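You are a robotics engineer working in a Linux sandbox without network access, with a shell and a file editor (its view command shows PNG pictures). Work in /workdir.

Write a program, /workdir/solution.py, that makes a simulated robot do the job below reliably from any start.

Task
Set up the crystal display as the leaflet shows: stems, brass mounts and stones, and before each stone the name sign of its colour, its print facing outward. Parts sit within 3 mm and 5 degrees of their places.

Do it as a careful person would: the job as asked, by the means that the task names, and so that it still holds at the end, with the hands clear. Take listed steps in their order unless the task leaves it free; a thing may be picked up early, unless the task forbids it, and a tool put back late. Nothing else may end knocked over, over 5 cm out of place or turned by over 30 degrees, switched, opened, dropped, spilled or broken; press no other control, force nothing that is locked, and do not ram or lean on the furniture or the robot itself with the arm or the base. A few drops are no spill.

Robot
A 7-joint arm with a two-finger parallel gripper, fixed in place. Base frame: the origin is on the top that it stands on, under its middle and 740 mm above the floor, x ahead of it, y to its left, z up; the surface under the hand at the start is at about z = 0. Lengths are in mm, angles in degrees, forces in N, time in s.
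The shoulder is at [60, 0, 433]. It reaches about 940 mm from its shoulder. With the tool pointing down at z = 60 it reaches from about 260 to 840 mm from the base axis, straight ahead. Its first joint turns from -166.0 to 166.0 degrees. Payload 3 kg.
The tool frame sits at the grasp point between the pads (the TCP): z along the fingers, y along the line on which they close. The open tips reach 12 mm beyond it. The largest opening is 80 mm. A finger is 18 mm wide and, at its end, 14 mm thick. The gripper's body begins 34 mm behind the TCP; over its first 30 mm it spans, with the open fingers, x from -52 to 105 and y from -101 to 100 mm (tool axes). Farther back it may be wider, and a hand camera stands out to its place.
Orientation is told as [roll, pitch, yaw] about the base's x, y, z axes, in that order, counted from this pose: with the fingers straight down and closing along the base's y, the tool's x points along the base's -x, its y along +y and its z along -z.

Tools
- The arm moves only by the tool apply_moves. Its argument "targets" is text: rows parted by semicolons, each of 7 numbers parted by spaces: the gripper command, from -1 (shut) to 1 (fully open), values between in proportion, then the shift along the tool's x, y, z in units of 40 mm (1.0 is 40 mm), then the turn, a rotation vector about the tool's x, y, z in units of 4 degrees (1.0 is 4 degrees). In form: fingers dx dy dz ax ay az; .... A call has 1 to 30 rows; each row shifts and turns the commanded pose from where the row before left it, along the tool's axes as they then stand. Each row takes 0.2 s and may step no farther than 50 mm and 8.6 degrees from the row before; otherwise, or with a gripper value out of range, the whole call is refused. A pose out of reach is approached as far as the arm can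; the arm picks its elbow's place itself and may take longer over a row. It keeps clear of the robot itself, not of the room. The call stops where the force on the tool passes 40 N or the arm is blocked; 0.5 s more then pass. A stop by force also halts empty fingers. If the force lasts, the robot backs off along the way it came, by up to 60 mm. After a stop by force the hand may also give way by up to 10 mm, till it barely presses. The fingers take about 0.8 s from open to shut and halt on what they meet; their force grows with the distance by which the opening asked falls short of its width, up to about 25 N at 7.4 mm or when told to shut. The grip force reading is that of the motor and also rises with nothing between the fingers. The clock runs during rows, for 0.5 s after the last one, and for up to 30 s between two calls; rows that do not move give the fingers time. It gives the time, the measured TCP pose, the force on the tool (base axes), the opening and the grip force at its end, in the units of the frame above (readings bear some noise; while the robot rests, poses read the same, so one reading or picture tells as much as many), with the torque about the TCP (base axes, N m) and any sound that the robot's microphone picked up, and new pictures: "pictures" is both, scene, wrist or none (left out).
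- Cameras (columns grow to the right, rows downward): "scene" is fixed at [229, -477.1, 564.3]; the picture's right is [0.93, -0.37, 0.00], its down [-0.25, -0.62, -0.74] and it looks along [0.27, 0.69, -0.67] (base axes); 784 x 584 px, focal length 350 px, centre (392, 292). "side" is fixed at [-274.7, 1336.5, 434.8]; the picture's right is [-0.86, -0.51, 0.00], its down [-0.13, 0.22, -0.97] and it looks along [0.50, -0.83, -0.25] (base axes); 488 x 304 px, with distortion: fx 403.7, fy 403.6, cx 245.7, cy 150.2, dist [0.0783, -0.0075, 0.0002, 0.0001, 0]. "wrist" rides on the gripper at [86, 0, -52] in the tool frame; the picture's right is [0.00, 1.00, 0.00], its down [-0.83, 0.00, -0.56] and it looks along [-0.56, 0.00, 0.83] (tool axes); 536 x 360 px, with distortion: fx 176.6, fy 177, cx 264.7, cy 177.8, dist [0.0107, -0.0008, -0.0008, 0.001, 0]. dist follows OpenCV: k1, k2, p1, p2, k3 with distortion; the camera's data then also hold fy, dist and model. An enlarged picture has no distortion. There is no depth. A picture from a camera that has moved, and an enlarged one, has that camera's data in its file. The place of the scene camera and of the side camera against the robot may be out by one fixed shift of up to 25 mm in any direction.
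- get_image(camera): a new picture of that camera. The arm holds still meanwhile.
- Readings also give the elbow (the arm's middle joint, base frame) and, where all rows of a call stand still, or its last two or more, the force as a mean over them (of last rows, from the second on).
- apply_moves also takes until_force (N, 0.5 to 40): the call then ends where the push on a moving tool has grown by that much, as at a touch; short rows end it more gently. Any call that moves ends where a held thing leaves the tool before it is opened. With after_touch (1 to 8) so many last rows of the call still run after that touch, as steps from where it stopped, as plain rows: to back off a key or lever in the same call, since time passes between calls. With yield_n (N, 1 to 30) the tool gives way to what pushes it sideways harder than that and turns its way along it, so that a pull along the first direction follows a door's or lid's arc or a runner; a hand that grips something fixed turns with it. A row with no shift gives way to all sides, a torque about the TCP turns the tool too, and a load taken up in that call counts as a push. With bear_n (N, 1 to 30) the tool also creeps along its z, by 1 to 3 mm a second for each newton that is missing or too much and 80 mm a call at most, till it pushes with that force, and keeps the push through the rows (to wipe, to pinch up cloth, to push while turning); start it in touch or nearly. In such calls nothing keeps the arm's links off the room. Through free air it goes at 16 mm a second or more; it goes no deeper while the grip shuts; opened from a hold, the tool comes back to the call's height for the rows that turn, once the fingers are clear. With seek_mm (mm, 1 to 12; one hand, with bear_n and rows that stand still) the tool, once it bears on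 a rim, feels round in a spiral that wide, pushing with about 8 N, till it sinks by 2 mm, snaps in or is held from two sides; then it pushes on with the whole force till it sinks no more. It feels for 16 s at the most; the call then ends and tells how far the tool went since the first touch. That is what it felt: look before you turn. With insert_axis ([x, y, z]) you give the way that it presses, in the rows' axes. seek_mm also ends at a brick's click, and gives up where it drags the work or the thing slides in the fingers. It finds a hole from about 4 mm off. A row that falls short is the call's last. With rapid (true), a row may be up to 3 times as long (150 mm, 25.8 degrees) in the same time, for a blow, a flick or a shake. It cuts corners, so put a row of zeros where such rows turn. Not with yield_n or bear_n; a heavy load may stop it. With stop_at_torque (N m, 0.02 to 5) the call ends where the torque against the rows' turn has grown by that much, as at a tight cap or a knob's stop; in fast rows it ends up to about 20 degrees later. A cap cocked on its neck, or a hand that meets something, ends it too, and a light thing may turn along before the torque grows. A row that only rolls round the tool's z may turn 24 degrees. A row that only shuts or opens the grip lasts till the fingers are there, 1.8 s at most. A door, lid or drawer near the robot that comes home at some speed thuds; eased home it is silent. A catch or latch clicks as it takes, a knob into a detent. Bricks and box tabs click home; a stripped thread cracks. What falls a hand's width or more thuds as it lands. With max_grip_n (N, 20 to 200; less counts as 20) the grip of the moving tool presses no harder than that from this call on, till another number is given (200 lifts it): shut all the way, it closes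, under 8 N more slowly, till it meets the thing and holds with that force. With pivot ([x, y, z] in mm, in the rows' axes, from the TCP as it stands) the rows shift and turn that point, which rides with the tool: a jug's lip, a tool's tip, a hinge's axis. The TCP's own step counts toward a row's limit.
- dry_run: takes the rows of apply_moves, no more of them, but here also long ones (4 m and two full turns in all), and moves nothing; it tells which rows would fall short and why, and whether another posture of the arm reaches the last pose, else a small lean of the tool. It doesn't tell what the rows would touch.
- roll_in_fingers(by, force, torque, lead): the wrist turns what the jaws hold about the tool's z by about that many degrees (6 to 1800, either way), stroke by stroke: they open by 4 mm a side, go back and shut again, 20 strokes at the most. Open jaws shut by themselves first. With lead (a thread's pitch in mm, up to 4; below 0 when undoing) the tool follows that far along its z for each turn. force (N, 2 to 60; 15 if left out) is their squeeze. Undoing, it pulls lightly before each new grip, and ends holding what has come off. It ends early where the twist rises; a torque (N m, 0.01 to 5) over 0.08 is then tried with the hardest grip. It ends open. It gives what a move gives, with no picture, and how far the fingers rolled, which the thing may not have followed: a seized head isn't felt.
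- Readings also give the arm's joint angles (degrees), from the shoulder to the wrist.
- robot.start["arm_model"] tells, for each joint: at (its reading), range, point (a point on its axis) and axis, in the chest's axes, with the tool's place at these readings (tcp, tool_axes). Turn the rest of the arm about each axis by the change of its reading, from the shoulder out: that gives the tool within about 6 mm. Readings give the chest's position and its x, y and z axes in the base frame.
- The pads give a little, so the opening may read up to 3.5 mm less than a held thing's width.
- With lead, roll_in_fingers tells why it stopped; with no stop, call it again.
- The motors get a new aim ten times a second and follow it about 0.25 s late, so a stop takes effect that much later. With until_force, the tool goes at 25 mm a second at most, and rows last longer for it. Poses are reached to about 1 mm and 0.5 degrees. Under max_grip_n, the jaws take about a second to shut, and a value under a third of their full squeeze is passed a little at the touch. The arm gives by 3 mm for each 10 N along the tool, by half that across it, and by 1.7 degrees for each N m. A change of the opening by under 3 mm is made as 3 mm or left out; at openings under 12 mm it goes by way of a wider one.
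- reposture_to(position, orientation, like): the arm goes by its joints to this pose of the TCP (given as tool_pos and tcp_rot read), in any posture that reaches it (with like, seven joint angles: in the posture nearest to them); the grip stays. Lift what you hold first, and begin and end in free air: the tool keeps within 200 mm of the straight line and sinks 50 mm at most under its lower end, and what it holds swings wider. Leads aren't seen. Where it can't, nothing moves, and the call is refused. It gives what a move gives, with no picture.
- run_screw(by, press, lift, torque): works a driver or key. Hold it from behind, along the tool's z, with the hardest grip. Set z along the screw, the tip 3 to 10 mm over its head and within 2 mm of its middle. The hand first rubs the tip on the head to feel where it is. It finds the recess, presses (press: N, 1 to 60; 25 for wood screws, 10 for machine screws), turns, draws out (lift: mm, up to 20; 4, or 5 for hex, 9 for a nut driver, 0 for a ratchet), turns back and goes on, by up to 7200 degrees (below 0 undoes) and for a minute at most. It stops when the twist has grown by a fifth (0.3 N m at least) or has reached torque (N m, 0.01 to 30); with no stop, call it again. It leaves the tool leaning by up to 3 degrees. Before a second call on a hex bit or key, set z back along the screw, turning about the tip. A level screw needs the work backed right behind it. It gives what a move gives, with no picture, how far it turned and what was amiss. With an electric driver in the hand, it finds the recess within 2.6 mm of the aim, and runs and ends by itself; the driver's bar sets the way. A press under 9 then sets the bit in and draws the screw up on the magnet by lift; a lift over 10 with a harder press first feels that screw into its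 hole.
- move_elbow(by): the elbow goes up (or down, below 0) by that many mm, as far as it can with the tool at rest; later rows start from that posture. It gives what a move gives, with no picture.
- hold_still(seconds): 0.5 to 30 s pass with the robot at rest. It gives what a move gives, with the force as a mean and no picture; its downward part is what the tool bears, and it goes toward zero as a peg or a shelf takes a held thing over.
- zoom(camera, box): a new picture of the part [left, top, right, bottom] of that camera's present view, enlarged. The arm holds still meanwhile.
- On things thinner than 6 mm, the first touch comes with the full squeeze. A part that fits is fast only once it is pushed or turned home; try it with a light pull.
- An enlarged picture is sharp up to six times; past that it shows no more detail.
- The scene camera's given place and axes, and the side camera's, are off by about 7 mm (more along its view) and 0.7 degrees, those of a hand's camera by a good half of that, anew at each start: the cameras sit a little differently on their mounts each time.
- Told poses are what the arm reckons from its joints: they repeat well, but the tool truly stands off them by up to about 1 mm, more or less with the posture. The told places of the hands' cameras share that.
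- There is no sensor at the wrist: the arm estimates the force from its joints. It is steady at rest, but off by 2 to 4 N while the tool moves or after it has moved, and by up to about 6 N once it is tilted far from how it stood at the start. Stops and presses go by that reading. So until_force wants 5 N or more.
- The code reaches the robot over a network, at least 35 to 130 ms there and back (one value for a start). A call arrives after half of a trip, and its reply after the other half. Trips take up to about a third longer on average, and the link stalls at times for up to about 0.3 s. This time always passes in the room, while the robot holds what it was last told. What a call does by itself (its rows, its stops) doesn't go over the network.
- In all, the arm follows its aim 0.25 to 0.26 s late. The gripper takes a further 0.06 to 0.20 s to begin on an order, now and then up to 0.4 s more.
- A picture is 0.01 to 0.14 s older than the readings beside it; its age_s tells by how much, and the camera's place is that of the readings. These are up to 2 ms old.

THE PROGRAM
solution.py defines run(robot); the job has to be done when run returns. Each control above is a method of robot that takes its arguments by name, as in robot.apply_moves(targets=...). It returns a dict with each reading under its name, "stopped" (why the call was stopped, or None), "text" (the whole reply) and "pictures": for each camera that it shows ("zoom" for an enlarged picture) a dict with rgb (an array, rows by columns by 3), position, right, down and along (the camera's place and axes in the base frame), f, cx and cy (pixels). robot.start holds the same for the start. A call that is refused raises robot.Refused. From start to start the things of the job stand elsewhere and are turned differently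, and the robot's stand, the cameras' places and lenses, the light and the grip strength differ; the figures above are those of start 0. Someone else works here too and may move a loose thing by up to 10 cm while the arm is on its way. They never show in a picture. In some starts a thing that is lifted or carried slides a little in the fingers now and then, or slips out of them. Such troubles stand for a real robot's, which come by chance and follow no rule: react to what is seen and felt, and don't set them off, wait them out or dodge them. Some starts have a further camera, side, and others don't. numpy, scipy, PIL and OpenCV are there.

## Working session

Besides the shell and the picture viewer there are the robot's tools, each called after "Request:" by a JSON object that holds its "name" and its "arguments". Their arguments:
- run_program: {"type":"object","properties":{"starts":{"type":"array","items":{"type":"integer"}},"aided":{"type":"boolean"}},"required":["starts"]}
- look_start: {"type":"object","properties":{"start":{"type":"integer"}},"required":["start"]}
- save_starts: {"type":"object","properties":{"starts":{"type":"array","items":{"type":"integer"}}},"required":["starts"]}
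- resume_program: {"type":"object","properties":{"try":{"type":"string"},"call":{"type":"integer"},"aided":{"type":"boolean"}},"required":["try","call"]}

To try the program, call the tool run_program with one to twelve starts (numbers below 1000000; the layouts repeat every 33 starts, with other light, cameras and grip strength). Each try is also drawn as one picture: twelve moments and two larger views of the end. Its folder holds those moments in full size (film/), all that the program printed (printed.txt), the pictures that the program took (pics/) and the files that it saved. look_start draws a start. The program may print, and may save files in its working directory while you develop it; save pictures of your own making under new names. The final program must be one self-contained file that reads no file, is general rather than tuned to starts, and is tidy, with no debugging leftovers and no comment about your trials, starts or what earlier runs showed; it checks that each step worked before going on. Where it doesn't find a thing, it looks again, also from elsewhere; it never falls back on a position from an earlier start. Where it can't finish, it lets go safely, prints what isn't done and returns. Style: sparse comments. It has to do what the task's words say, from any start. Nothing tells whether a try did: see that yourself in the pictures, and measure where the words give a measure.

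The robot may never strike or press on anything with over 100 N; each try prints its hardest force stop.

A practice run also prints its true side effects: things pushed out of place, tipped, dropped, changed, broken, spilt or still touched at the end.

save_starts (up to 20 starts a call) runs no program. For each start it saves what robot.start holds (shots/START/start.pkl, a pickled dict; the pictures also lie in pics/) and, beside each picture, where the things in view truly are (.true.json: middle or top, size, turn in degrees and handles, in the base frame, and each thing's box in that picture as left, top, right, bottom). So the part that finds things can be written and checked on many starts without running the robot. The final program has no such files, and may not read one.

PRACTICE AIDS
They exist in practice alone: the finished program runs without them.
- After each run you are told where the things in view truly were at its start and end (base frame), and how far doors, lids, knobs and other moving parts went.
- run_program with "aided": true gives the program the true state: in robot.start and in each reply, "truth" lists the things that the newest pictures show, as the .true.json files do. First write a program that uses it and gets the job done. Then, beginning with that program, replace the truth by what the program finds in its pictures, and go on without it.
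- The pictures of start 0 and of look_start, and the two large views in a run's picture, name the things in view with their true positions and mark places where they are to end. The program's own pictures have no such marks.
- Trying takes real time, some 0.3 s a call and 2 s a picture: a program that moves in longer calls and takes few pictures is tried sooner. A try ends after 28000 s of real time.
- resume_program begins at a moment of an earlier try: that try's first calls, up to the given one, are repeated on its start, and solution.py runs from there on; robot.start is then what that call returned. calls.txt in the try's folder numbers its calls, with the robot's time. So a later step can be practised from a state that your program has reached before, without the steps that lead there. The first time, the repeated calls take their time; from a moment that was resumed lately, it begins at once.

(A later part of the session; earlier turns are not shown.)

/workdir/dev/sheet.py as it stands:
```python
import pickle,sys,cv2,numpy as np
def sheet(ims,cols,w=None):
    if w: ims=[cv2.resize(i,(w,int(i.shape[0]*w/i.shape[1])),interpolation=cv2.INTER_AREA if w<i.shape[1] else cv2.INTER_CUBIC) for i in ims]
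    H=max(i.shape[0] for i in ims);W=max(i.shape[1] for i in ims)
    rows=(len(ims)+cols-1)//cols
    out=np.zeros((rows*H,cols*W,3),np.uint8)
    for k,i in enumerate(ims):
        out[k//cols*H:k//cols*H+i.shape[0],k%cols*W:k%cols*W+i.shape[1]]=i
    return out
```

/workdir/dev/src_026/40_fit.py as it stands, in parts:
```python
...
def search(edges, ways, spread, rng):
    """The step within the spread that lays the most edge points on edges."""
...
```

```bash
cd /workdir && sed -n '2640,2900p' runs/028_start70/printed.txt | grep -v '^$' | grep -vE 'fit#' | cut -c1-150 | head -120
```

```text
SITS purple sign [-0.03 -0.13 -0.  ] lean 0.1 sway 0.1 [236, 237] err [ 0.  -0.3 -0.1] lean 0/0
NOTSITS pink sign [ 0.04 -0.24  3.35] lean 0.2 sway 0.3 [236, 237] err [ 1.1 -0.4  3.2] lean 0/6
SITS pink sign [-1.37  0.4   0.11] lean 5.5 sway 3.0 [236, 237, 238] err [-0.6 -0.3 -0.4] lean 6/6
SITS purple stone [ 0.49  0.4  -0.29] lean 0.2 sway 0.7 [236, 237] err [-0.9 -0.2  0.4] lean 0/0
SITS pink stone [-0.26 -0.9   0.26] lean 0.6 sway 1.2 [236, 237] err [-0.5 -0.5  0.8] lean 1/0
STROKE pink sign [ 3.6 -0.5  0. ] tilt 42 t=1900
   slide [0. 0. 0.]  miss [ 0.   0.  -0.1] F [ 0.   0.1 -1.4] w 0.0  
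   slide [ -0.08  -0.18 -67.7 ] {'until_force': 8} miss [ 0.08 -0.52  0.3 ] F [-0.6  0.3  0.6] w 0.0  
   slide [-0.05  0.37 -0.15]  miss [ 0.05 -0.37  0.15] F [-0.2  0.4  0.8] w 0.0  
   slide [-0.05  0.37 -0.15]  miss [0.15 0.73 0.05] F [ 0.4 -0.3  1.2] w 0.0  
   slide [-0.12 -0.4  -0.1 ]  miss [0.12 0.3  0.2 ] F [ 0.3 -0.3  1.1] w 0.0  
      truth pink name sign [245. 232.  39.] yaw -90.0 tilt 6
   slide [ -0.18  -0.48 -17.3 ] {'until_force': 6} miss [ 0.08 -0.22  4.6 ] F [2.1 0.7 1.1] w 0.0 stopped in row 11: the force on the tool changed by 
   slide [ 0.   0.  -1.8]  miss [-0.1  0.1  1.8] F [ 2.8 -1.   8.9] w 0.0  
TILT pink name sign 0 t=1917
   slide [ 3.72 -0.58  0.  ] {'until_force': 12} miss [-0.62  0.48  0.4 ] F [1.3 1.2 8.4] w 0.0  
   slide [ 0.43 -0.33 -0.2 ]  miss [-0.03  0.33  0.3 ] F [0.3 1.5 7.8] w 0.0  
   slide [ 0.15 -0.33 -0.25]  miss [-0.15  0.33  0.25] F [0.3 1.4 7.9] w 0.0  
   slide [ 0.15 -0.33 -0.25]  miss [-0.15  0.33  0.25] F [0.3 1.4 7.8] w 0.0  
   slide [0. 0. 4.]  miss [ 0.8 -0.5 -3.9] F [1.2 2.  1.9] w 0.0 stopped in row 2: the force on the tool passed its limit at 40 N (the readings are fr
TILT pink name sign 3 t=1922
   slide [ 0.  0. 76.]  miss [-0.5 -0.1  0.1] F [2.7 1.4 0.1] w 0.0  
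SITS pink sign [-0.79 -0.29  0.1 ] lean 3.9 sway 2.0 [239, 240] err [ 0.7 -0.8 -0.5] lean 4/3
STROKE pink sign [2.3 0.4 0. ] tilt 29 t=1934
   slide [0. 0. 0.]  miss [ 0.  -0.1 -0.3] F [ 2.3 -0.6  0.1] w 0.0  
   slide [ -0.    -0.33 -68.55] {'until_force': 8} miss [ 0.5  -0.57 -0.15] F [ 1.  -0.7 -1. ] w 0.0  
   slide [-0.35  0.4   0.07]  miss [ 0.35 -0.4  -0.17] F [ 1.2 -1.  -1.2] w 0.0  
   slide [-0.35  0.4   0.12]  miss [-1.05  0.9  -0.22] F [ 1.8 -0.4 -2. ] w 0.0  
   slide [ 0.63 -0.51  0.17]  miss [ 0.57 -0.39 -0.17] F [ 1.1 -0.6 -0.7] w 0.0  
   slide [ -0.3    0.17 -16.65] {'until_force': 6} miss [0.6  0.03 5.15] F [ 1.  -0.4  0.2] w 0.0 stopped in row 11: the force on the tool changed by 
TILT pink name sign 1 t=1950
   slide [ 0.   0.  -1.8]  miss [-0.3  0.5  1.6] F [ 0.5 -1.2  7.7] w 0.0  
TILT pink name sign 4 t=1951
   slide [ 2.62 -0.15  0.  ] {'until_force': 12} miss [-1.12 -0.05  0.1 ] F [-1.1 -0.5  7.3] w 0.0  
TILT pink name sign 6 t=1951
   slide [ 0.78  0.04 -0.05]  miss [0.32 0.06 0.05] F [-1.2 -1.1  7.6] w 0.0  
   slide [0. 0. 4.]  miss [ 0.6 -0.1 -2.2] F [ 0.6 -0.7 -1.1] w 0.0  
   slide [ 0.  0. 76.]  miss [-0.4 -0.7  0.1] F [ 1.2 -0.2  0.3] w 0.0  
   hop True [ 16.   0. -16.  -0.   0.   0.  -0.] None
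SITS pink sign [ 1.2  -0.27  0.03] lean 4.9 sway 2.7 [241, 242] err [ 0.7 -0.7 -0.7] lean 5/6
STROKE pink sign [-3.2  0.3  0. ] tilt 42 t=1965
   slide [0. 0. 0.]  miss [0.2 0.  0.2] F [1.4 0.7 0. ] w 0.0  
   slide [ -0.84  -0.08 -68.27] {'until_force': 8} miss [-0.36 -0.42 -0.63] F [ 1.2  1.  -0.6] w 0.0  
   slide [0.25 0.3  0.32]  miss [-0.35  0.3   0.48] F [ 0.   0.6 -0.1] w 0.0  
TILT pink name sign 3 t=1978
   slide [  0.46  -0.18 -17.17] {'until_force': 6} miss [-0.06  0.08  5.27] F [2.5 0.1 0.8] w 0.0 stopped in row 10: the force on the tool changed by 
   slide [ 0.   0.  -1.8]  miss [0.3 0.2 1.7] F [2.7 0.9 5.9] w 0.0  
TILT pink name sign 7 t=1980
   slide [-3.47  0.12  0.  ] {'until_force': 12} miss [ 0.67 -0.22 -0.1 ] F [3.9 1.1 8.2] w 0.0  
   slide [-0.47  0.15  0.05]  miss [ 0.57 -0.15 -0.05] F [4.  0.6 8.6] w 0.0  
   slide [-0.54  0.15  0.05]  miss [-0.76 -0.15  0.15] F [3.4 0.7 4.8] w 0.0  
   slide [ 0.37  0.15 -0.05]  miss [-0.27 -0.05 -0.05] F [ 2.6 -0.6  8.3] w 0.0  
   slide [0. 0. 4.]  miss [-0.1 -0.1 -1.9] F [0.9 0.3 0.5] w 0.0  
   slide [ 0.  0. 76.]  miss [-0.9  0.3  0. ] F [0.7 2.6 0.9] w 0.0  
SITS pink sign [-1.09  0.01  0.07] lean 6.3 sway 2.9 [243, 244] err [-0.  -0.5 -0.3] lean 6/6
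STROKE pink sign [ 3.5 -0.   0. ] tilt 29 t=1994
   slide [0. 0. 0.]  miss [0.1 0.2 0. ] F [-1.   1.  -0.6] w 0.0  
   slide [ -0.46   0.06 -68.28] {'until_force': 8} miss [0.06 0.14 0.58] F [0.4 1.1 0.6] w 0.0  
TILT pink name sign 0 t=2012
   slide [ -0.06  -0.14 -17.58] {'until_force': 6} miss [0.16 0.14 4.68] F [0.4 0.1 1.3] w 0.0 stopped in row 11: the force on the tool changed by as 
   slide [ 0.   0.  -1.8]  miss [0.  0.5 1.7] F [ 0.3 -1.2  7.6] w 0.0  
TILT pink name sign 6 t=2013
   slide [ 3.53 -0.51  0.  ] {'until_force': 12} miss [-0.83  0.31  0.3 ] F [-1.  -0.4  7.7] w 0.0  
   slide [ 0.58 -0.22 -0.15]  miss [-0.28  0.12  0.15] F [-1.9  0.6  7.1] w 0.0  
   slide [ 0.37 -0.15 -0.15]  miss [-0.27  0.15  0.15] F [-2.5  0.8  7. ] w 0.0  
   slide [ 0.3  -0.15 -0.15]  miss [-0.2   0.15  0.15] F [-2.3  1.   7.3] w 0.0  
   slide [0. 0. 4.]  miss [ 2.1 -1.1 -2.4] F [ 0.4  1.4 -0.4] w 0.0  
   slide [ 0.  0. 76.]  miss [-0.8 -0.5 -0.5] F [ 1.5  0.4 -0.8] w 0.0  
   hop True [ 18.   0. -18.  -0.  -1.   0.   0.] None
SITS pink sign [ 1.48  0.36 -0.01] lean 4.5 sway 2.8 [245, 246] err [ 0.8 -0.3 -0.3] lean 5/6
   slide [  0.    0.  194.1] {'until_force': 10} miss [ 1.  -0.1 -0.3] F [-0.1  1.3 -1.3] w 0.0  
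BASE [280.59 169.53  -0.34] 0.25178001512982784
EVAL 16 worst 1.8 [('pink name sign', [0.7, 0.6, 0.3], 6)]
END real 1742 clock 2038
```

```bash
cd /workdir && grep -nE 'SITS (purple|yellow) sign|STROKE|SHOVE|^BASE' runs/028_start84/printed.txt | cut -c1-150; sed -n '760,775p' runs/028_start84/printed.txt | cut -c1-200; cat dev/lib.py | head -70
```

```text
839:SITS purple sign [-0.37  0.12 -0.05] lean 1.4 sway 0.1 [73, 74] err [-0.1  0.8 -0.4] lean 1/0
881:SITS yellow sign [0.09 0.44 0.04] lean 0.5 sway 0.4 [80, 81] lean 1/?
1111:SHOVE blue sign 3 True
1112:STROKE blue sign [3. 0. 0.] tilt 0 t=809
1123:SHOVE green sign 3 True
1124:STROKE green sign [3. 0. 0.] tilt 0 t=826
1137:SHOVE pink sign -3 True
1138:STROKE pink sign [-3. -0.  0.] tilt 7 t=850
1153:SITS yellow sign [-1.29  0.32  0.19] lean 5.8 sway 3.0 [110, 111] lean 6/?
1173:SITS purple sign [-1.49 -0.52 -0.05] lean 5.2 sway 3.1 [114, 115] err [-0.4  0.4  0. ] lean 5/6
1179:STROKE green sign [-3.5 -0.6  0. ] tilt 0 t=897
1198:STROKE yellow sign [ 3.6 -0.4  0. ] tilt 0 t=927
1218:SITS yellow sign [0.41 0.14 0.15] lean 0.4 sway 0.3 [118, 119] lean 0/?
1219:STROKE pink sign [ 3.9 -0.2  0. ] tilt 14 t=963
1237:STROKE blue sign [-3.5 -0.6  0. ] tilt 0 t=996
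2227:SHOVE pink sign -3 False
2228:SHOVE blue sign 3 True
2229:STROKE blue sign [ 3. -0.  0.] tilt 42 t=1827
2242:SHOVE yellow sign 3 True
2243:STROKE yellow sign [ 3. -0.  0.] tilt 0 t=1854
2258:SITS yellow sign [ 1.74  0.47 -0.11] lean 5.8 sway 3.5 [220, 221] lean 6/?
2289:SITS purple sign [-0.2  -0.52 -0.03] lean 0.5 sway 0.6 [224, 225] err [1.3 0.4 0.1] lean 1/6
2303:STROKE yellow sign [-4.2 -0.6  0. ] tilt 0 t=1910
2321:SITS yellow sign [0.99 0.08 0.18] lean 2.5 sway 1.7 [226, 227] lean 2/?
2322:STROKE yellow sign [-2.1 -0.1  0. ] tilt 0 t=1954
2340:SITS yellow sign [-1.25  0.09  0.17] lean 6.1 sway 3.1 [228, 229] lean 6/?
2341:STROKE yellow sign [ 3.7 -0.1  0. ] tilt 0 t=1990
2359:SITS yellow sign [-0.02  0.23  0.17] lean 0.9 sway 0.4 [230, 231] lean 1/?
2361:BASE [ 181.46 -231.5    -0.05] -0.0612657109275038
   slide [0. 0. 0.]  miss [ 0.   0.1 -0.3] F [ 0.2  0.4 -0.6] w 18.2  
   fit#65 check_seat BASE score 0.84 seen 0.32 d [ 0.95 -1.36  0.7 ] [0.   0.   0.01]
   fit#65 measure SIGN.shape score 0.77 seen 0.78 d [ 0.14 -0.17 -0.07] [0. 0. 0.]
   slide [  2.08  -1.   -29.63] {'until_force': 10} miss [-0.28  0.1   0.03] F [-0.8  0.7  0.9] w 18.2  
   fit#66 check_seat BASE score 0.83 seen 0.30 d [-0.03 -0.18 -0.09] [0.   0.   0.02]
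   fit#66 measure SIGN.shape score 0.68 seen 0.83 d [ 0.01 -0.17 -0.1 ] [0. 0. 0.]
   slide [  0.09  11.32 -32.06] {'until_force': 10} miss [ 0.31  0.08 -0.44] F [-0.7  0.   1.5] w 18.2  
   slide [0. 0. 0.]  miss [-0.6  0.1  0.2] F [-2.5  0.2  1.3] w 4.0  
      truth green name sign [ 165. -238.   40.] yaw -90.0 tilt 1
   slide [ 25.38 -15.99   0.  ] {'until_force': 35} miss [-7.48  6.99  0.1 ] F [-0.4 -0.1  2.5] w 4.0 stopped in row 8: the force on the tool passed its limit at 40 N (the readings are from after the 
TILT green name sign 2 t=529
   slide [ 5.24 -4.89 -0.05]  miss [-4.24  4.39  0.05] F [-15.7   9.3   5.8] w 4.0  
      truth green name sign [ 168. -240.   40.] yaw -89.0 tilt 2
   slide [ 4.54 -4.54 -0.05]  miss [-1.84  2.74  0.35] F [-17.8  13.4   9.6] w 4.0  
   slide [0. 0. 0.]  miss [-0.4 -0.2 -0.1] F [-1.2  1.6 -0.3] w 12.1  
TILT green name sign 4 t=533
import sys,glob,time,json; sys.path.insert(0,'/workdir/dev')
from sheet import *
for _f in sorted(glob.glob('/workdir/src/*.py')): exec(compile(open(_f).read(),_f,'exec'))
np.set_printoptions(suppress=True,precision=2,linewidth=160)
def load(run):
    return [View(p,p['tool'],p['width']) for p in pickle.load(open(f'/workdir/runs/{run}/shots.pkl','rb'))]
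def bright(v,k=1):
    im=cv2.resize(v.rgb[...,::-1],None,fx=k,fy=k,interpolation=cv2.INTER_CUBIC)
    return (255*(im/255.)**.6).astype('u1')
def draw(im,v,shape,T,k=1,col=(0,255,0),blocks=()):
    e=Edges(shape,T,v,blocks)
    for u in e.uv: cv2.circle(im,tuple(np.round(((u+.5)*k-.5)*16).astype(int)),8*(k>1)+4,col,-1,cv2.LINE_AA,4)
import functools
View.smooth=functools.cached_property(lambda v:cv2.GaussianBlur(v.rgb.astype(np.float32),(0,0),.7));View.smooth.__set_name__(View,'smooth')
def view_of(dd):
    v=View.__new__(View);v.__dict__.update(dd);return v
def load2(run):
    d=pickle.load(open(f'/workdir/runs/{run}/shots.pkl','rb'));out=[]
    for tag,dd in d[0]:
        v=View.__new__(View);v.__dict__.update(dd);v.tag=tag;out.append(v)
    return (out,)+tuple(d[1:])
def truth(st):
    tr={}
    for f in glob.glob(f'/workdir/shots/{st%33}/pics/*.true.json'):
        for t in json.load(open(f))['things']: tr[tuple(t['centre'])]=t
    return list(tr.values())
def tile(ims,cols,size=(536,360),out='/tmp/a.png'):
    ims=[cv2.resize(i,size,interpolation=cv2.INTER_AREA) for i in ims];ims+=[ims[0]*0]*(-len(ims)%cols)
    cv2.imwrite(out,np.vstack([np.hstack(ims[k:k+cols]) for k in range(0,len(ims),cols)]))
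DESIGN=[('purple',60),('pink',90),('green',120),('blue',90),('yellow',60)]
def world(st):
    sc=st if isinstance(st,dict) else pickle.load(open('/workdir/dev/worlds.pkl','rb'))[st];S=Scene.__new__(Scene);S.table=sc['table'];S.mat=sc['mat']
    S.things=[Thing(s,T) for s,T in zip((LEAFLET,BASE,STEM_RACK,SIGN_RACK),sc['things'])];S.leaflet,S.base,S.stem_rack,S.sign_rack=S.things;S.parts=[]
    S.room=[under(0),box((MAT_HALF[0]+12,-2000,0),(2000,2000,2000)).moved(S.table)]
    for k,h,c,T in sc['parts']:
        kind={'sign':SIGN,'mount':MOUNT,'stem':STEMS.get(int(h)),'stone':STONES.get(c)}[k];hold={'sign':S.sign_rack,'stem':S.stem_rack}.get(k)
        t=Thing(kind.shape,T,kind,c,hold);t.T=T;S.parts.append(t)
    return S
def topview(S,extra=(),k=0.55,c=(330,-20),size=(640,420)):
    im=np.full((size[1],size[0],3),40,'u1');P=lambda p:np.int32(np.c_[size[0]/2-(p[:,1]-c[1])*k,size[1]/2-(p[:,0]-c[0])*k])
    cv2.polylines(im,[P(apply(S.table,frame(-378,378,-578,578,0)))],True,(90,130,170))
    for b in S.blocks():
        pts=apply(b.T,ring(b.half[0],0,16)) if b.round else corners(b)
        cv2.polylines(im,[cv2.convexHull(P(pts))],True,(200,200,200) if any(b is s for s in STAND) else (80,200,255))
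    for T,balls,col in extra:
        for q,r in zip(P(apply(T,balls[:,:3])),balls[:,3]): cv2.circle(im,tuple(map(int,q)),int(r*k),col)
    return im
```

View /workdir/runs/028_start84/film.png

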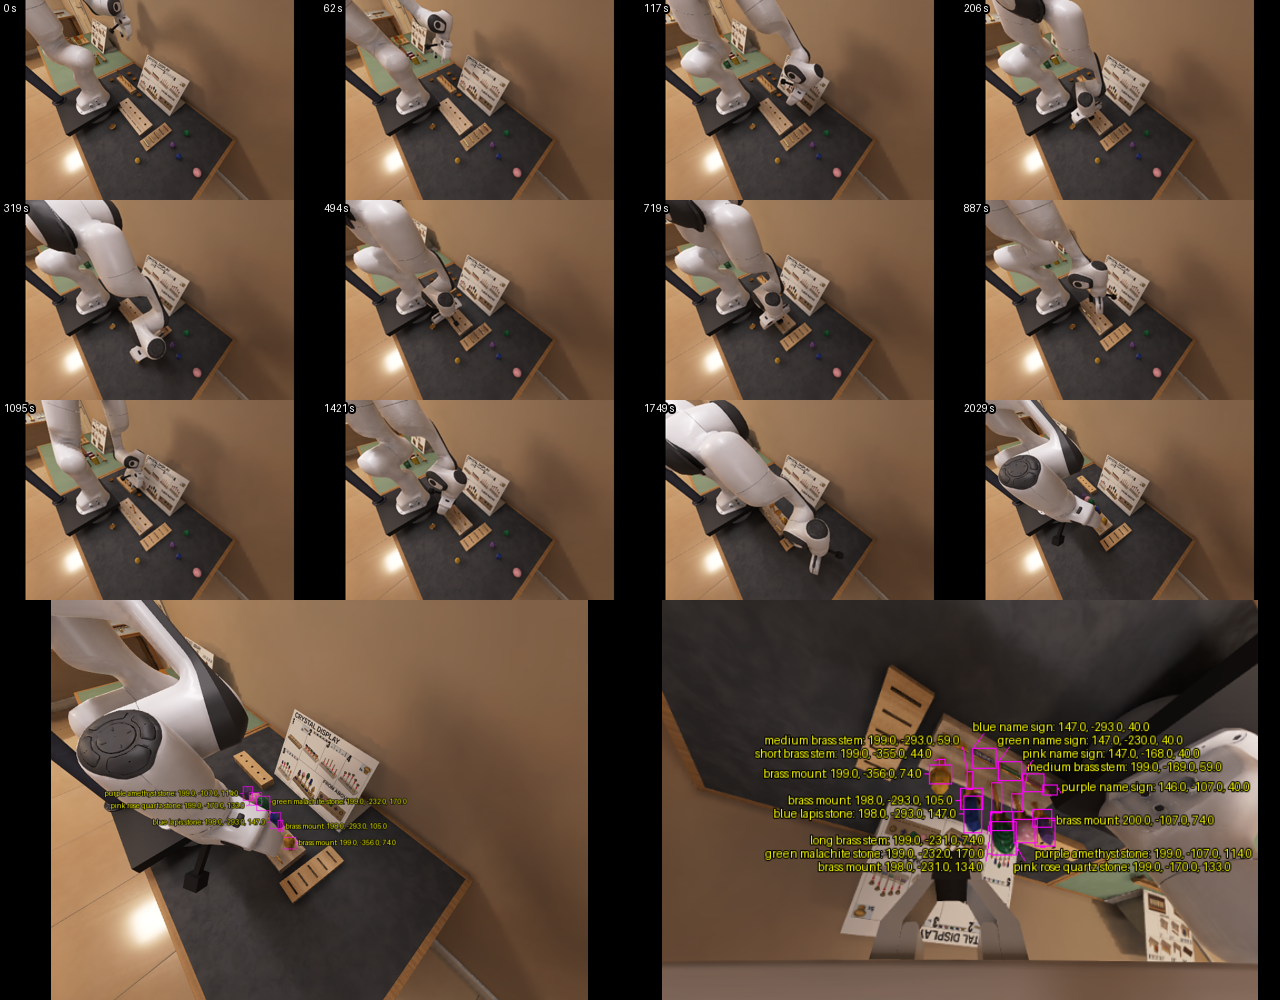

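```bash
cd /workdir && sed -n '44,135p' runs/028_start84/printed.txt | cut -c1-140 | sed -E 's/  +/ /g'
```

```text
STOCK [('purple', 60), ('pink', 90), ('green', 120), ('blue', 90), ('yellow', 60)] base [ 180.51 -229.81 0. ] 0.11552674343579461 [('yel
TAKE green sign [ 127. -457. 11.] cost 3.0 (270, 28, 4, 0, 0, (0, 0), 0.0, 0.0) tilt 20/19 lean 0 t=101
 slide [0. 0. 0.] miss [ 0.3 -0.3 0. ] F [ 0.9 -0.4 0.3] w 18.0 
 fit#26 check_seat SIGN_RACK score 0.84 seen 0.39 d [-0.9 1.26 -0.53] [ 0. 0. -0.01]
 fit#26 measure SIGN.shape score 0.79 seen 0.65 d [ 0.1 -0.36 0.04] [0. 0. 0.]
 slide [ -1.18 0.47 -40.69] {'until_force': 10} miss [-0.32 -0.37 -0.31] F [-0.5 0.7 -0.4] w 18.0 
 fit#27 check_seat SIGN_RACK score 0.78 seen 0.34 d [-0.23 -0.3 0.4 ] [ 0. 0. -0.06]
 fit#27 measure SIGN.shape score 0.84 seen 0.94 d [ 0.35 -0.59 0.07] [0. 0. 0.]
 slide [ 0.93 11.53 -31.16] {'until_force': 10} miss [-0.53 -0.53 0.06] F [-1.7 -0.3 1.1] w 18.0 
 slide [ 0.37 0.37 -0.03] miss [0.53 0.33 0.13] F [-0.2 -1.2 0.3] w 18.0 
 slide [0. 0. 0.] miss [0. 0. 0.] F [-0.8 -1. 0.3] w 4.0 
 truth green name sign [ 126. -456. 46.] yaw -93.0 tilt 0
 slide [ 0. 0. 18.] {'until_force': 25} miss [-0.3 -0.4 0. ] F [ 0.7 -0.6 -1.1] w 4.0 
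 truth green name sign [ 126. -455. 116.] yaw -93.0 tilt 0
 slide [ 0.3 0.4 70. ] {'until_force': 25} miss [-0.5 0.3 -0.1] F [ 0. -2. -0.5] w 4.0 
PUT green sign [ 146.5 -229.9 23. ] on block t=132
 truth green name sign [ 156. -345. 111.] yaw -91.0 tilt 1
 truth green name sign [ 146. -228. 111.] yaw -90.0 tilt 0
 fit#28 hold_in SIGN.shape score 0.78 seen 0.69 d [ 0.62 -0.68 0.06] [-0.51 -0.13 -0.99]
 fit#28 hold_in SIGN.shape score 0.72 seen 0.89 d [ 0.85 -1.27 -3.14] [-0. -1.13 -0. ]
 fit#28 hold_in SIGN.shape score 0.73 seen 0.89 d [ 0.1 -0.12 -0.04] [0.07 0.05 0.05]
HOLD [28] green sign [-9.2 -0.4 26.4] err [-0.7 -0.8 0.2] lean 1/0
 fit#28 check_seat BASE score 0.97 seen 0.24 d [-1.66 -0.02 0.51] [0. 0. 0.05]
 truth green name sign [ 146. -229. 71.] yaw -91.0 tilt 1
 slide [ -0.32 -1.17 -39.7 ] {'until_force': 8} miss [ 0.42 -0.43 0.4 ] F [-0.9 -0.1 1.2] w 4.0 
 fit#29 hold_in SIGN.shape score 0.65 seen 0.69 d [ 0.87 -0.47 0.5 ] [-0.65 -0.2 -2.15]
 fit#29 hold_in SIGN.shape score 0.64 seen 0.87 d [ 1.13 -1.22 -2.51] [-0. 0.46 -0. ]
 fit#29 hold_in SIGN.shape score 0.73 seen 0.90 d [ 1.08 -0.18 -0.31] [-0.23 -0.79 0.41]
 fit#29 hold_in SIGN.shape score 0.44 seen 0.63 d [ 1.62 -0.49 3.08] [-0. 5.68 -0. ]
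 fit#29 hold_in SIGN.shape score 0.55 seen 0.58 d [ 0.03 -0.04 -0.01] [-0.6 0.07 -1.08]
 fit#29 hold_in SIGN.shape score 0.37 seen 0.80 d [-2.3 -0.45 6.28] [-0. 0.04 -0. ]
 fit#29 hold_in SIGN.shape score 0.47 seen 0.76 d [-0.1 -0.99 0.13] [ 0.19 -0.05 0.48]
 fit#29 hold_in SIGN.shape score 0.52 seen 0.79 d [ 3.07 -1.29 -5.92] [-0. 1.05 -0. ]
 fit#29 hold_in SIGN.shape score 0.51 seen 0.79 d [ 0.07 -0.14 -0.11] [-0.15 0.08 0.14]
 fit#29 hold_in SIGN.shape score 0.69 seen 0.98 d [ 1.53 -1.05 -5.32] [-0. 2.29 0. ]
 fit#29 hold_in SIGN.shape score 0.71 seen 0.95 d [-0.07 -0.04 0.09] [ 0.07 -0.23 0.03]
 fit#29 hold_in SIGN.shape score 0.71 seen 0.90 d [ 4.23 -1.2 -1.26] [-0. 9.23 0. ]
 fit#29 hold_in SIGN.shape score 0.72 seen 0.91 d [ 0.36 -0.03 -0.24] [ 0.2 0.95 -0.04]
 fit#29 hold_in SIGN.shape score 0.46 seen 0.88 d [ 3.44 -0.71 -3.76] [-0. 0.82 -0. ]
 fit#29 hold_in SIGN.shape score 0.54 seen 0.88 d [-0.41 -0.24 0.77] [-0.42 -0.07 0.71]
 fit#29 hold_in SIGN.shape score 0.70 seen 0.80 d [-0.34 -1.18 2.74] [-0. 3.21 0. ]
 fit#29 hold_in SIGN.shape score 0.72 seen 0.80 d [ 0.01 -0.06 0.01] [0.22 0.1 0.07]
 fit#29 hold_in SIGN.shape score 0.60 seen 0.79 d [ 0.17 -1.23 -2.1 ] [ 0. -1.65 -0. ]
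 fit#29 hold_in SIGN.shape score 0.63 seen 0.75 d [-0.07 -0.08 0.13] [-0.14 0.08 0.39]
 fit#29 hold_in SIGN.shape score 0.57 seen 0.78 d [ 3.93 -1.33 -2.19] [-0. 4.94 0. ]
 fit#29 hold_in SIGN.shape score 0.57 seen 0.77 d [-0.23 -0.04 0.74] [ 0.06 -0.18 0.07]
HOLD [29] green sign [-9. -0.1 26.9] err [-0.5 -1. 0.6] lean 1/1
 fit#29 check_seat BASE score 0.96 seen 0.17 d [0.08 0.01 0.06] [ 0. 0. -0.03]
 truth green name sign [ 145. -229. 51.] yaw -92.0 tilt 1
 slide [ -0.46 0.04 -20.02] {'until_force': 8} miss [ 0.26 -0.34 -0.28] F [-0.9 0.9 1.4] w 4.0 
 slide [-0.18 0.24 0.14] miss [ 0.18 -0.34 0.06] F [-0.9 0.7 1.4] w 4.0 
 slide [-0.18 0.31 0.04] miss [-0.82 0.19 -0.24] F [-0.6 0.1 0.3] w 4.0 
 slide [ 0.52 -0.04 0.14] miss [0.38 0.34 0.16] F [0.8 0.7 0.5] w 4.0 
 slide [-0.11 -0.25 -0.01] miss [ 0.01 0.45 -0.29] F [-0.5 0.7 1. ] w 4.0 
 slide [-0.04 -0.39 0.14] miss [-0.26 -0.51 0.26] F [ 0.3 -0.2 0.9] w 4.0 
 slide [ 0. 0. -5.62] {'until_force': 6} miss [ 0.2 -0.4 2.72] F [ 0.2 -0.1 -0.1] w 4.0 stopped in row 8: the force on the tool ch
 slide [0. 0. 2.78] miss [-0.2 0.5 -0.18] F [-0.1 0. -0.4] w 4.0 
 slide [0.5 0.74 0.18] {'until_force': 8} miss [ 0.4 -0.24 0.62] F [-0.6 -0.6 -1.4] w 4.0 
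 slide [-0.28 0.17 -0.31] miss [ 0.28 -0.07 0.21] F [-0.5 -0.7 -1.6] w 4.0 
 slide [-0.28 0.1 -0.26] miss [-0.22 0.2 -1.14] F [ 1. -1.2 -0.9] w 4.0 
 slide [ 0. 0. -4.62] {'until_force': 6} miss [ 0.1 -0.1 3.02] F [ 0.5 -0.7 0.2] w 4.0 stopped in row 6: the force on the tool ch
 slide [0. 0. 2.48] miss [-0.6 0.8 -0.18] F [-1.4 -0.4 -1.4] w 4.0 
 slide [ 1.08 -1.63 0.18] {'until_force': 8} miss [ 0.02 -0.87 0.72] F [ 0.1 -0.1 0. ] w 4.0 
 slide [-0.01 0.61 -0.36] miss [ 0.51 0.49 -0.84] F [-0.3 0.8 -0.1] w 4.0 
 slide [-0.36 -0.16 0.24] miss [ 0.26 0.06 -0.24] F [-0.2 0.9 -0.2] w 4.0 
 slide [-0.29 -0.09 0.24] miss [-0.01 -0.91 0.66] F [-1.3 0.6 0.4] w 4.0 
 slide [-0.08 0.61 -0.21] miss [-1.02 0.29 0.11] F [-1.8 0.1 -0.5] w 4.0 
 slide [ 0.69 -0.02 -0.16] miss [ 0.91 0.12 -0.04] F [-1.3 -0.5 -0.5] w 4.0 
 slide [ 0. 0. -5.62] {'until_force': 6} miss [-0.1 -0.1 2.82] F [-0.1 1. 0.6] w 4.0 stopped in row 5: the force on the tool ch
 slide [0. 0. 2.68] miss [-0.7 0.7 -0.08] F [ 0.4 0.7 -0.6] w 4.0 
 slide [-0.09 -1.47 0.08] {'until_force': 8} miss [ 0.09 0.27 -0.38] F [ 0.4 1.3 -0.8] w 4.0 
 truth green name sign [ 146. -228. 48.] yaw -92.0 tilt 1
 slide [ 0. 0. -5.12] {'until_force': 6} miss [ 0.2 -0.5 2.32] F [-1.5 0.3 1. ] w 4.0 stopped in row 7: the force on the tool ch
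 slide [0. 0. 3.18] miss [0. 0. 0.62] F [ 0.5 1.2 -0.6] w 4.0 
 truth green name sign [ 144. -226. 50.] yaw -92.0 tilt 2
 slide [-1.5 1.77 -0.62] {'until_force': 8} miss [-0. -0.27 -0.98] F [-0.3 1. -0.2] w 4.0 
 slide [ 0. 0. -4.52] {'until_force': 6} miss [ 0.4 -0.1 3.12] F [ 0.3 -0.3 2.4] w 4.0 stopped in row 5: the force on the tool ch
 slide [0. 0. 2.38] miss [-0.4 -0.1 -0.68] F [-1. 0.2 0.7] w 4.0 
 slide [ 0.45 -1.3 0.68] {'until_force': 8} miss [0.05 0.1 0.62] F [-0.7 0.7 -0.3] w 4.0 
 slide [ 0. 0. -6.12] {'until_force': 6} miss [ 0. -0.6 2.92] F [-1.2 0.2 -0.3] w 4.0 stopped in row 8: the force on the tool ch
 slide [0. 0. 2.58] miss [0. 0.3 0.12] F [-0.3 -0.4 -0.9] w 4.0 
FEEL green sign False [-0.24 -1.44 2.12] toolx [0. 0.9] pecks 6
 truth green name sign [ 145. -226. 71.] yaw -92.0 tilt 1
 slide [ 0.24 1.44 19.88] miss [-0.04 0.06 -0.58] F [ 0. 1.1 -0.2] w 4.0 
 fit#30 hold_in SIGN.shape score 0.72 seen 0.87 d [ 1.12 -1.1 2.65] [-0.07 1.21 0.22]
 fit#30 hold_in SIGN.shape score 0.70 seen 0.88 d [ 2.01 -1.11 -1.35] [-0. 4.59 -0. ]
 fit#30 hold_in SIGN.shape score 0.72 seen 0.87 d [ 0.12 -0.02 -0.06] [-0.11 -0.02 0.24]
 fit#30 hold_in SIGN.shape score 0.57 seen 0.81 d [ 2.2 -1.07 -2.59] [ 0. 2.19 -0. ]
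 fit#30 hold_in SIGN.shape score 0.65 seen 0.77 d [0.15 0.01 0.83] [0.01 0.46 0.23]
 fit#30 hold_in SIGN.shape score 0.58 seen 0.77 d [ 1.89 -1.13 -4.71] [ 0. 0.47 -0. ]
 fit#30 hold_in SIGN.shape score 0.59 seen 0.77 d [ 0.16 -0.02 -0.38] [0.05 0.32 0.11]
 fit#30 hold_in SIGN.shape score 0.50 seen 0.78 d [ 0.73 -1.19 -6.39] [ 0. -2.07 0. ]
```

```bash
cd /workdir && cat src/40_fit.py && sed -n '/^class Grip/,$p' src/30_shapes.py && cat dev/pecks.py
```

```text
# ---------------------------------------------------------------- fitting shapes to edges

FREE = np.eye(6)


class Edges:
    """The visible edges of a shape in one view."""

    def __init__(self, shape, T, view, blocks=()):
        eye = apply(inv(T), view.eye)
        spacing = max(shape.radius / 40, 4 * np.linalg.norm(eye - shape.middle) / view.focal[0])
        own, way, weight = shape.outline(eye, spacing)
        pts = apply(T, own)
        keep = view.sees(pts, blocks) & (pts[:, 2] > -5)
        self.view, self.own, self.weight, pts = view, own[keep], weight[keep], pts[keep]
        self.whole = weight.sum()
        self.uv = view.project(pts)
        self.along = unit(view.project(apply(T, self.own + 0.05 * way[keep])) - self.uv)
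        self.normal = self.along[:, ::-1] * [1, -1]
        slope = np.stack([((view.project(pts + 0.05 * T[:3, k]) - self.uv) * self.normal).sum(1) / 0.05
                          for k in range(3)], 1)
        self.jacobian = np.c_[slope, np.radians(np.cross(self.own, slope))]

    def contrast(self, step, count):
        """Edge strength across each edge point, at steps from -count to count."""
        across = np.arange(-count - 1, count + 2)[:, None] * step * self.normal[:, None] + self.uv[:, None]
        colour = sum(self.view.sample(across + t * self.along[:, None]) for t in (-1.5, 0, 1.5)) / 3
        level = ndimage.uniform_filter1d(np.linalg.norm(colour, axis=-1), 11, mode='nearest')
        return np.linalg.norm(colour[:, 2:] - colour[:, :-2], axis=-1) / (level[:, 1:-1] + 40)

    def offsets(self, reach):
        """Offset in pixels to the best edge within reach, and its strength from 0 to 1."""
        count = int(np.ceil(reach)) + 1
        g = self.contrast(1.0, count)
        mid = g[:, 1:-1]
        peaks = np.where((mid >= g[:, :-2]) & (mid > g[:, 2:]), strength(mid), 0)
        k = (peaks * np.exp(-0.5 * (np.arange(1 - count, count) / reach) ** 2)).argmax(1)
        i = np.arange(len(g))
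        a, b, c = g[i, k], g[i, k + 1], g[i, k + 2]
        return k + 1 - count + np.clip(0.5 * (a - c) / np.minimum(a - 2 * b + c, -1e-6), -0.5, 0.5), peaks[i, k]


def strength(contrast):
    return contrast ** 2 / (contrast ** 2 + 0.07 ** 2)


class Fit(NamedTuple):
    T: np.ndarray
    score: float
    seen: float
    length: float = 0.0


def edges_in(shape, T, views, blocks, lengthwise):
    edges = [e for e in (Edges(shape, T, v, blocks) for v in views) if len(e.uv) > 3]
    for e in edges if lengthwise else ():
        telling = abs(e.jacobian[:, 2]) + 0.01
        e.weight = e.weight * (0.5 + 0.5 * telling / np.average(telling, weights=e.weight))
    return edges


def search(edges, ways, spread, rng):
    """The step within the spread that lays the most edge points on edges."""
    tables, slopes = [], []
    for e in edges:
        J = e.jacobian @ ways.T
        step = max(1.0, np.linalg.norm(J * spread, axis=1).max() * 1.3 / 24)
        table = ndimage.gaussian_filter1d(strength(e.contrast(step, 24)), 0.7)
        tables.append((table - 0.5 * table.mean(1, keepdims=True)) * e.weight[:, None])
        slopes.append(J / step)
    every = max(1, sum(map(len, tables)) // 350)
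    table, J = np.concatenate(tables)[::every], np.concatenate(slopes)[::every]
    table = table / np.concatenate([e.weight for e in edges])[::every].sum()
    steps = np.r_[np.zeros((1, len(spread))), rng.uniform(-1, 1, (400 * len(spread), len(spread)))]
    for k in range(5):
        at = np.clip(np.rint(steps * spread @ J.T).astype(int) + 24, 0, 48)
        score = table[np.arange(len(table)), at].sum(1) - 0.02 * (steps ** 2).mean(1)
        best = steps[np.argsort(-score)[:max(3, 24 >> k)]]
        near = np.repeat(best, 360 // len(best), 0)
        steps = np.r_[best, np.clip(near + rng.normal(0, 0.2 * 0.55 ** k, near.shape), -1.1, 1.1)]
    return best[0] * spread


def fit(shape, T, views, ways, spread, blocks=(), trust=None, lengthwise=False):
    """Moves a shape along the given twists, by up to about the spread, onto the edges in the views.

    With lengthwise, the few edges that tell where it is along its own axis count as much as the rest."""
    ways, spread = np.array(ways, float), np.array(spread, float)
    stiff = 1 / np.array(spread if trust is None else trust, float) ** 2
    rng, total = np.random.default_rng(0), np.zeros(len(spread))
    for scale in (1, 0.3, 0.1):
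        edges = edges_in(shape, T, views, blocks, lengthwise)
        if not edges or max(abs(e.jacobian @ ways.T * spread * scale).max() for e in edges) < 2.5:
            break
        step = search(edges, ways, spread * scale, rng)
        T, total = T @ twist(step @ ways), total + step
    for reach in (3.0, 2.0, 1.5, 1.5):
        edges = edges_in(shape, T, views, blocks, lengthwise)
        if not edges:
            return Fit(T, 0.0, 0.0)
        J = np.concatenate([e.jacobian for e in edges]) @ ways.T
        weight = np.concatenate([e.weight for e in edges])
        off, sure = np.concatenate([e.offsets(reach) for e in edges], 1)
        step = np.zeros(len(spread))
        for _ in range(3):
            w = weight / weight.mean() * sure / (1 + ((off - J @ step) / (0.4 * reach)) ** 2) / 4
            step = np.linalg.solve(J.T * w @ J + np.diag(stiff), J.T * w @ off - stiff * total)
        T, total = T @ twist(step @ ways), total + step
    score = weight @ (sure * np.exp(-0.5 * ((off - J @ step) / 1.2) ** 2)) / weight.sum()
    return Fit(T, score, weight.sum() / np.mean([e.whole for e in edges]), weight.sum())


def calibrate(views, poses, error, blocks):
    """The camera's error on its mount and the base's pose, from views in which the base was fitted."""
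    terms = []
    for view, T in zip(views, poses):
        e = Edges(BASE, T, view, blocks)
        off, sure = e.offsets(1.5)
        terms.append((e, e.uv + off[:, None] * e.normal, np.sqrt(sure * e.weight / e.weight.mean())))
    start = upright(*poses[0][:2, 3], 0, yaw_of(poses[0]))

    def residuals(v):
        out = [v[:3] / 6, v[3:6] / 0.8, v[9:] / 0.4]
        for (e, uv, w), slack in zip(terms, v[9:].reshape(-1, 3)):
            pts = apply(start @ upright(*v[6:8], 0, v[8]), e.own) + slack
            miss = ((e.view.mount(twist(v[:6])).project(pts) - uv) * e.normal).sum(1)
            out.append(0.4 * w * np.arctan(miss))
        return np.concatenate(out)

    v = np.r_[error[:3, 3], rotvec(error[:3, :3]), np.zeros(3), np.ravel([T[:3, 3] - start[:3, 3] for T in poses])]
    v = optimize.least_squares(residuals, v, method='lm', max_nfev=3000).x
    return twist(v[:6]), start @ upright(*v[6:8], 0, v[8])
class Grip(NamedTuple):
    """Where the fingers close: their turn about the part's axis, the spot on the part and its width there.

    The spot lies at pad (across, along) on the fingers; with a drop the part is let go that far above its seat.
    With a roll of 90 degrees they close along the axis."""
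    yaw: float
    height: float
    width: float
    cost: float = 0.0
    aside: float = 0.0
    pad: tuple = (0, 0)
    drop: float = 0.0
    roll: float = 0.0

    @property
    def spot(self):
        return turn(Z, self.yaw) @ [self.aside, 0, self.height]

    @property
    def perches(self):
        """Whether the fingers may come down on a sign's neighbours before it is home."""
        return self.drop > 0 and self.width > 20

    def held(self, tilt):
        """The part's pose in the tool, which leans by the tilt about its closing line."""
        R = turn(Z, self.yaw) @ turn(X, self.roll) @ turn(Y, tilt) @ DOWN
        return inv(pose(self.spot - R @ [self.pad[0], 0, self.pad[1]], R))


class Kind(NamedTuple):
    """A sort of part: its shape, the turns that leave it the same, its grips and how deep it sits in its seat."""
    name: str
    shape: Shape
    turns: np.ndarray
    grips: list
    depth: float

    @property
    def round(self):
        return self.turns is ANY


def every(step):
    return np.arange(0, 360, step, dtype=float)


def with_tips(*grips):
    """The grips, also with the part nearer to the fingers' tips and corners."""
    return [g._replace(pad=pad, cost=g.cost + cost) for g in grips
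            for pad, cost in (((0, 0), 0), ((0, 6), 1), ((5, 7), 3), ((-5, 7), 3))]


def sign_grips():
    faces = with_tips(*[Grip(90, 28, 4, 2 * (aside != 0), aside) for aside in (0, -17, 17)])
    faces.append(Grip(90, 28, 4, 1.5, pad=(0, 12), drop=6))
    ends = [Grip(0, 28, 50, 2.5), Grip(0, 28, 50, 6, pad=(0, 12), drop=9), Grip(0, 6, 50, 5),
            Grip(0, 17, 34, 4, roll=90)]
    return [g._replace(yaw=g.yaw + flip) for g in faces + ends for flip in (0, 180)]


def crystal(sides, shoulder, height, grip):
    grips = [Grip(45, grip, 20.9)] if sides == 4 else [Grip(0, grip, 25.6), Grip(90, grip, 29.4, 2.5)]
    return Kind('stone', prism(sides, shoulder, height), every(360 / sides), with_tips(*grips), 6.0)


ANY = every(15)
SIGN = Kind('sign', sign_shape(), every(360), sign_grips(), 9.0)
STEM_LENGTHS = (60, 60, 90, 90, 120)
STEM_GRIPS = {22: 0, 14: 0.3, 5: 1.5, 34: 2.5, 50: 3}
STEMS = {n: Kind('stem', stem_shape(n), ANY, [Grip(0, n - h, 10, c) for h, c in STEM_GRIPS.items() if n - h > 30], 18.0)
         for n in set(STEM_LENGTHS)}
MOUNT = Kind('mount', Shape([lathe([(12, 14), (19.5, 20), (19.5, 26.2)]), lathe([(12, 0), (12, 14)])],
                            [drum(19.5, 18, 26.2), drum(12, 0, 18)], [ring(16.5, 26.2), ring(5.3, 0, 24)[::-1]]),
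             ANY, with_tips(Grip(0, 23, 39)) + [Grip(0, 5, 24, 5, pad=(0, 8))], 12.0)
STONES = {
    'purple': crystal(6, 48, 66, 37),
    'pink': Kind('stone', egg(21.7, 22, 21.6, 0), ANY, with_tips(Grip(0, 23, 43)), 6.0),
    'green': Kind('stone', egg(20, 27, 30.7, 0.077), ANY, with_tips(Grip(0, 27, 40)), 6.0),
    'blue': crystal(4, 58, 70, 42),
    'yellow': crystal(6, 32, 52, 24),
}
LOOSE = [(MOUNT, None)] + [(kind, colour) for colour, kind in STONES.items()]
INVENTORY = LOOSE + LOOSE[:1] * 4 + [(SIGN, colour) for colour in STONES] + [(STEMS[n], None) for n in STEM_LENGTHS]
HUES = {'purple': 280, 'pink': 352, 'green': 140, 'blue': 226, 'yellow': 42}
import re,glob,sys,numpy as np,collections
def vec(s): return np.array([float(x) for x in s.split()])
rows=collections.defaultdict(list)
for run in sys.argv[1:]:
  for f in sorted(glob.glob('/workdir/runs/%s_*/printed.txt'%run)):
    cur=None;seq=[]
    for l in open(f):
        if l.startswith('TAKE'): grip=re.search(r'\((.*)\) tilt (\S+)',l)
        if l.startswith('PUT'): cur=l.split('[')[0][4:].strip();seq=[]
        m=re.match(r'\s+slide \[(.*?)\] \{.until_force.: (\d+)\} miss \[(.*?)\] F \[(.*?)\] w \S+ (\S*)',l)
        if m and cur:
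            d=vec(m[1]);fo=int(m[2]);ms=vec(m[3])
            if fo in(6,7,15) and abs(d[:2]).max()<0.01:
                seq.append('%s%.1f%s'%({6:'d',7:'p',15:'P'}[fo],(3.5-ms[2]) if fo==6 else -d[2]-ms[2],'!' if m[5] else ''))
        if l.startswith('FEEL'):
            k=cur.split()[-1];rows[k].append((f.split('/')[3][4:],grip[1].split(',')[2],grip[2],' '.join(seq)));seq=[]
for k,v in rows.items():
    print('==',k,len(v),'plain',sum(1 for r in v if '!' not in r[3].split(' ')[0]))
    for r in v:
        if '!' in r[3].split(' ')[0] or len(r[3].split())>2: print(*r[:3],r[3][:150])
```

```bash
cd /workdir && cat > dev/t54.py <<'E'
import re,glob,sys,numpy as np,collections
np.set_printoptions(suppress=True,precision=2,linewidth=160)
vec=lambda s:np.array([float(x) for x in s.split()])
rows=collections.defaultdict(list)
for run in sys.argv[1:]:
  for f in sorted(glob.glob('/workdir/runs/%s_*/printed.txt'%run)):
    last=None;first=None
    for l in open(f):
        if l.startswith('TAKE'): grip=re.search(r'\((.*)\) tilt (\S+)',l)
        m=re.match(r'\s+fit#(\d+) (hold_in|check_hold) \S+ score (\S+) seen \S+ d \[(.*?)\] \[(.*?)\]',l)
        if m and m[1]!=last: last=m[1];first=np.r_[float(m[3]),vec(m[4]),vec(m[5])]
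        m=re.match(r'FEEL (.*) (True|False) \[(.*?)\].*pecks (\d+)',l)
        if m:
            k=m[1].split()[-1]
            rows[k,grip[1].split(',')[2] if k in('sign',) else ''].append(np.r_[first,int(m[4]),m[2]=='True'])
for k,v in rows.items():
    v=np.array(v);print(k,len(v),'\n mean',v.mean(0),'\n sd  ',v.std(0))
    for r in v[v[:,-2]>2]: print('     ',r)
E
python dev/t54.py 023 026 028
```

```text
('sign', ' 50') 84 
 mean [ 0.74 -0.38  0.05  0.24 -0.02 -0.53 -0.03  4.29  0.64] 
 sd   [0.07 0.35 0.23 0.53 0.11 0.7  0.25 4.82 0.48]
      [ 0.78  0.62  0.02 -0.18 -0.1   1.56  0.55  6.    0.  ]
      [ 0.57  0.6  -0.1  -0.02 -0.02  2.46  0.48 14.    0.  ]
      [ 0.78 -0.14  0.15  0.37 -0.1  -0.54 -0.09  6.    0.  ]
      [ 0.8   0.01 -0.08  0.22  0.13 -0.27 -0.16 14.    0.  ]
      [ 0.79 -0.11  0.3   0.44  0.06 -0.41 -0.4   6.    0.  ]
      [ 0.79 -0.07  0.05  0.45  0.02 -0.29 -0.11 14.    0.  ]
      [ 0.74 -0.52  0.1  -0.02 -0.07 -0.5  -0.23  6.    0.  ]
      [ 0.78 -0.49 -0.23 -0.23  0.08 -0.31  0.02 14.    0.  ]
      [ 0.75 -0.16  0.03  0.71 -0.22 -0.46 -0.07  6.    0.  ]
      [ 0.79 -0.38 -0.17 -0.04  0.07 -0.2  -0.03 14.    0.  ]
      [ 0.8  -0.48  0.01  0.09  0.01 -0.51 -0.1   6.    0.  ]
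      [ 0.77 -0.58  0.12 -0.25 -0.07 -0.48 -0.09 14.    0.  ]
      [ 0.75 -0.58  0.11 -0.14 -0.05 -0.5  -0.13  6.    0.  ]
      [ 0.79 -0.42  0.02  0.06 -0.02 -0.48 -0.04 14.    0.  ]
      [ 0.8  -0.19 -0.11  0.49  0.15 -0.25 -0.42  6.    0.  ]
      [ 0.74 -0.11  0.13  0.54  0.12 -0.25 -0.58 14.    0.  ]
      [ 0.72 -0.47  0.1   0.8   0.01 -1.04 -0.35  6.    0.  ]
      [ 0.69 -0.48 -0.09  1.25  0.11 -1.17 -0.42 14.    0.  ]
      [ 0.73 -0.74  0.12  0.35  0.01 -1.01 -0.31  6.    0.  ]
      [ 0.72 -0.66  0.11  0.07 -0.09 -0.46 -0.26 14.    0.  ]
      [ 0.8  -0.53 -0.11  0.45  0.13 -1.18 -0.25  6.    0.  ]
      [ 0.72 -0.68  0.12  0.5  -0.   -1.1  -0.31 14.    0.  ]
      [ 0.73 -0.05  0.28  0.65 -0.17 -0.66  0.1   6.    0.  ]
      [ 0.72 -0.41  0.14  0.26 -0.14 -0.82  0.18 14.    0.  ]
      [ 0.75 -0.34  0.05  0.5  -0.11 -0.77  0.12  6.    0.  ]
      [ 0.73 -0.45 -0.09  0.43 -0.06 -0.84  0.2  14.    0.  ]
      [ 0.75 -0.4  -0.11  0.58  0.02 -0.81  0.14  6.    0.  ]
      [ 0.72 -0.4   0.01  1.01  0.01 -0.8  -0.03 14.    0.  ]
      [ 0.76 -0.34  0.22  0.83 -0.07 -0.94 -0.09  6.    0.  ]
      [ 0.8  -0.43 -0.02  1.08  0.04 -0.8   0.03 10.    1.  ]
      [ 0.83 -0.56  0.15 -0.14  0.04 -0.57 -0.41  6.    0.  ]
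      [ 0.84 -0.47 -0.24 -0.24  0.07 -0.26 -0.16  4.    1.  ]
('sign', ' 4') 91 
 mean [ 0.74  0.06 -0.29  0.07  0.02  0.29 -0.15  2.54  0.78] 
 sd   [0.09 0.62 0.53 0.84 0.19 0.69 0.54 3.58 0.41]
      [ 0.72  0.31 -0.24 -0.33 -0.08 -0.6  -0.25  3.    1.  ]
      [ 0.82  0.02 -0.84  0.05  0.11  0.94 -0.37  6.    0.  ]
      [ 0.71  0.25 -1.03  1.12  0.09  1.07 -0.24  4.    1.  ]
      [ 0.82  0.23 -0.98  0.19  0.08 -0.39 -0.2   3.    1.  ]
      [ 0.85  0.31 -1.31  0.83 -0.11  0.02 -0.45  6.    0.  ]
      [ 0.81 -0.11  0.24  0.16 -0.09 -0.1   0.15 14.    0.  ]
      [ 0.71  0.1   0.44  0.18  0.1   0.09 -1.17  6.    0.  ]
      [ 0.72  0.2   0.47  0.32  0.04  0.2  -1.16 14.    0.  ]
      [ 0.67 -0.02  0.18  0.03  0.17 -0.05 -1.02  6.    0.  ]
      [ 0.61  0.22  0.26  0.26  0.17  0.22 -1.11 14.    0.  ]
      [ 0.62 -0.15 -0.23 -0.87 -0.04 -1.49  0.01  3.    1.  ]
      [ 0.66  0.55  0.14  1.48 -0.01  0.05 -0.77  6.    0.  ]
      [ 0.56  0.47  0.03 -0.13 -0.21 -0.08  0.1  14.    0.  ]
      [ 0.62  0.67 -0.06  1.25 -0.2   0.29  0.41 14.    0.  ]
      [ 0.5  -0.78 -0.04 -1.65 -0.27 -2.1  -0.07  6.    0.  ]
      [ 0.49 -0.13 -0.31 -0.28 -0.05  0.01 -0.06 14.    0.  ]
      [ 0.65  0.87 -0.47  0.5  -0.65 -0.2  -2.15  6.    0.  ]
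      [ 0.62  1.22 -1.15  2.6  -0.1   1.07 -1.51 14.    0.  ]
('stem', '') 107 
 mean [ 0.78 -0.02 -0.15  0.12 -0.02  0.03  0.02  1.23  0.98] 
 sd   [0.06 0.23 0.47 0.4  0.08 0.3  0.18 1.39 0.14]
      [ 0.76  0.16 -0.39  0.42 -0.15  0.    0.02  5.    1.  ]
      [ 0.78  0.96 -1.11  0.76 -0.01  0.97 -0.03  6.    0.  ]
      [ 0.81  0.76 -1.32  0.84  0.08  0.44  0.47 14.    0.  ]
('mount', '') 106 
 mean [ 0.78  0.03 -0.11 -0.03 -0.01  0.05 -0.01  1.05  0.99] 
 sd   [0.04 0.43 0.47 0.49 0.12 0.42 0.18 0.48 0.1 ]
      [ 0.84 -0.1   0.41 -0.53  0.    0.21 -0.    6.    0.  ]
('stone', '') 105 
 mean [ 0.76 -0.2  -0.12 -0.15  0.   -0.12 -0.04  1.01  1.  ] 
 sd   [0.07 0.35 0.45 0.53 0.09 0.27 0.2  0.1  0.  ]
```

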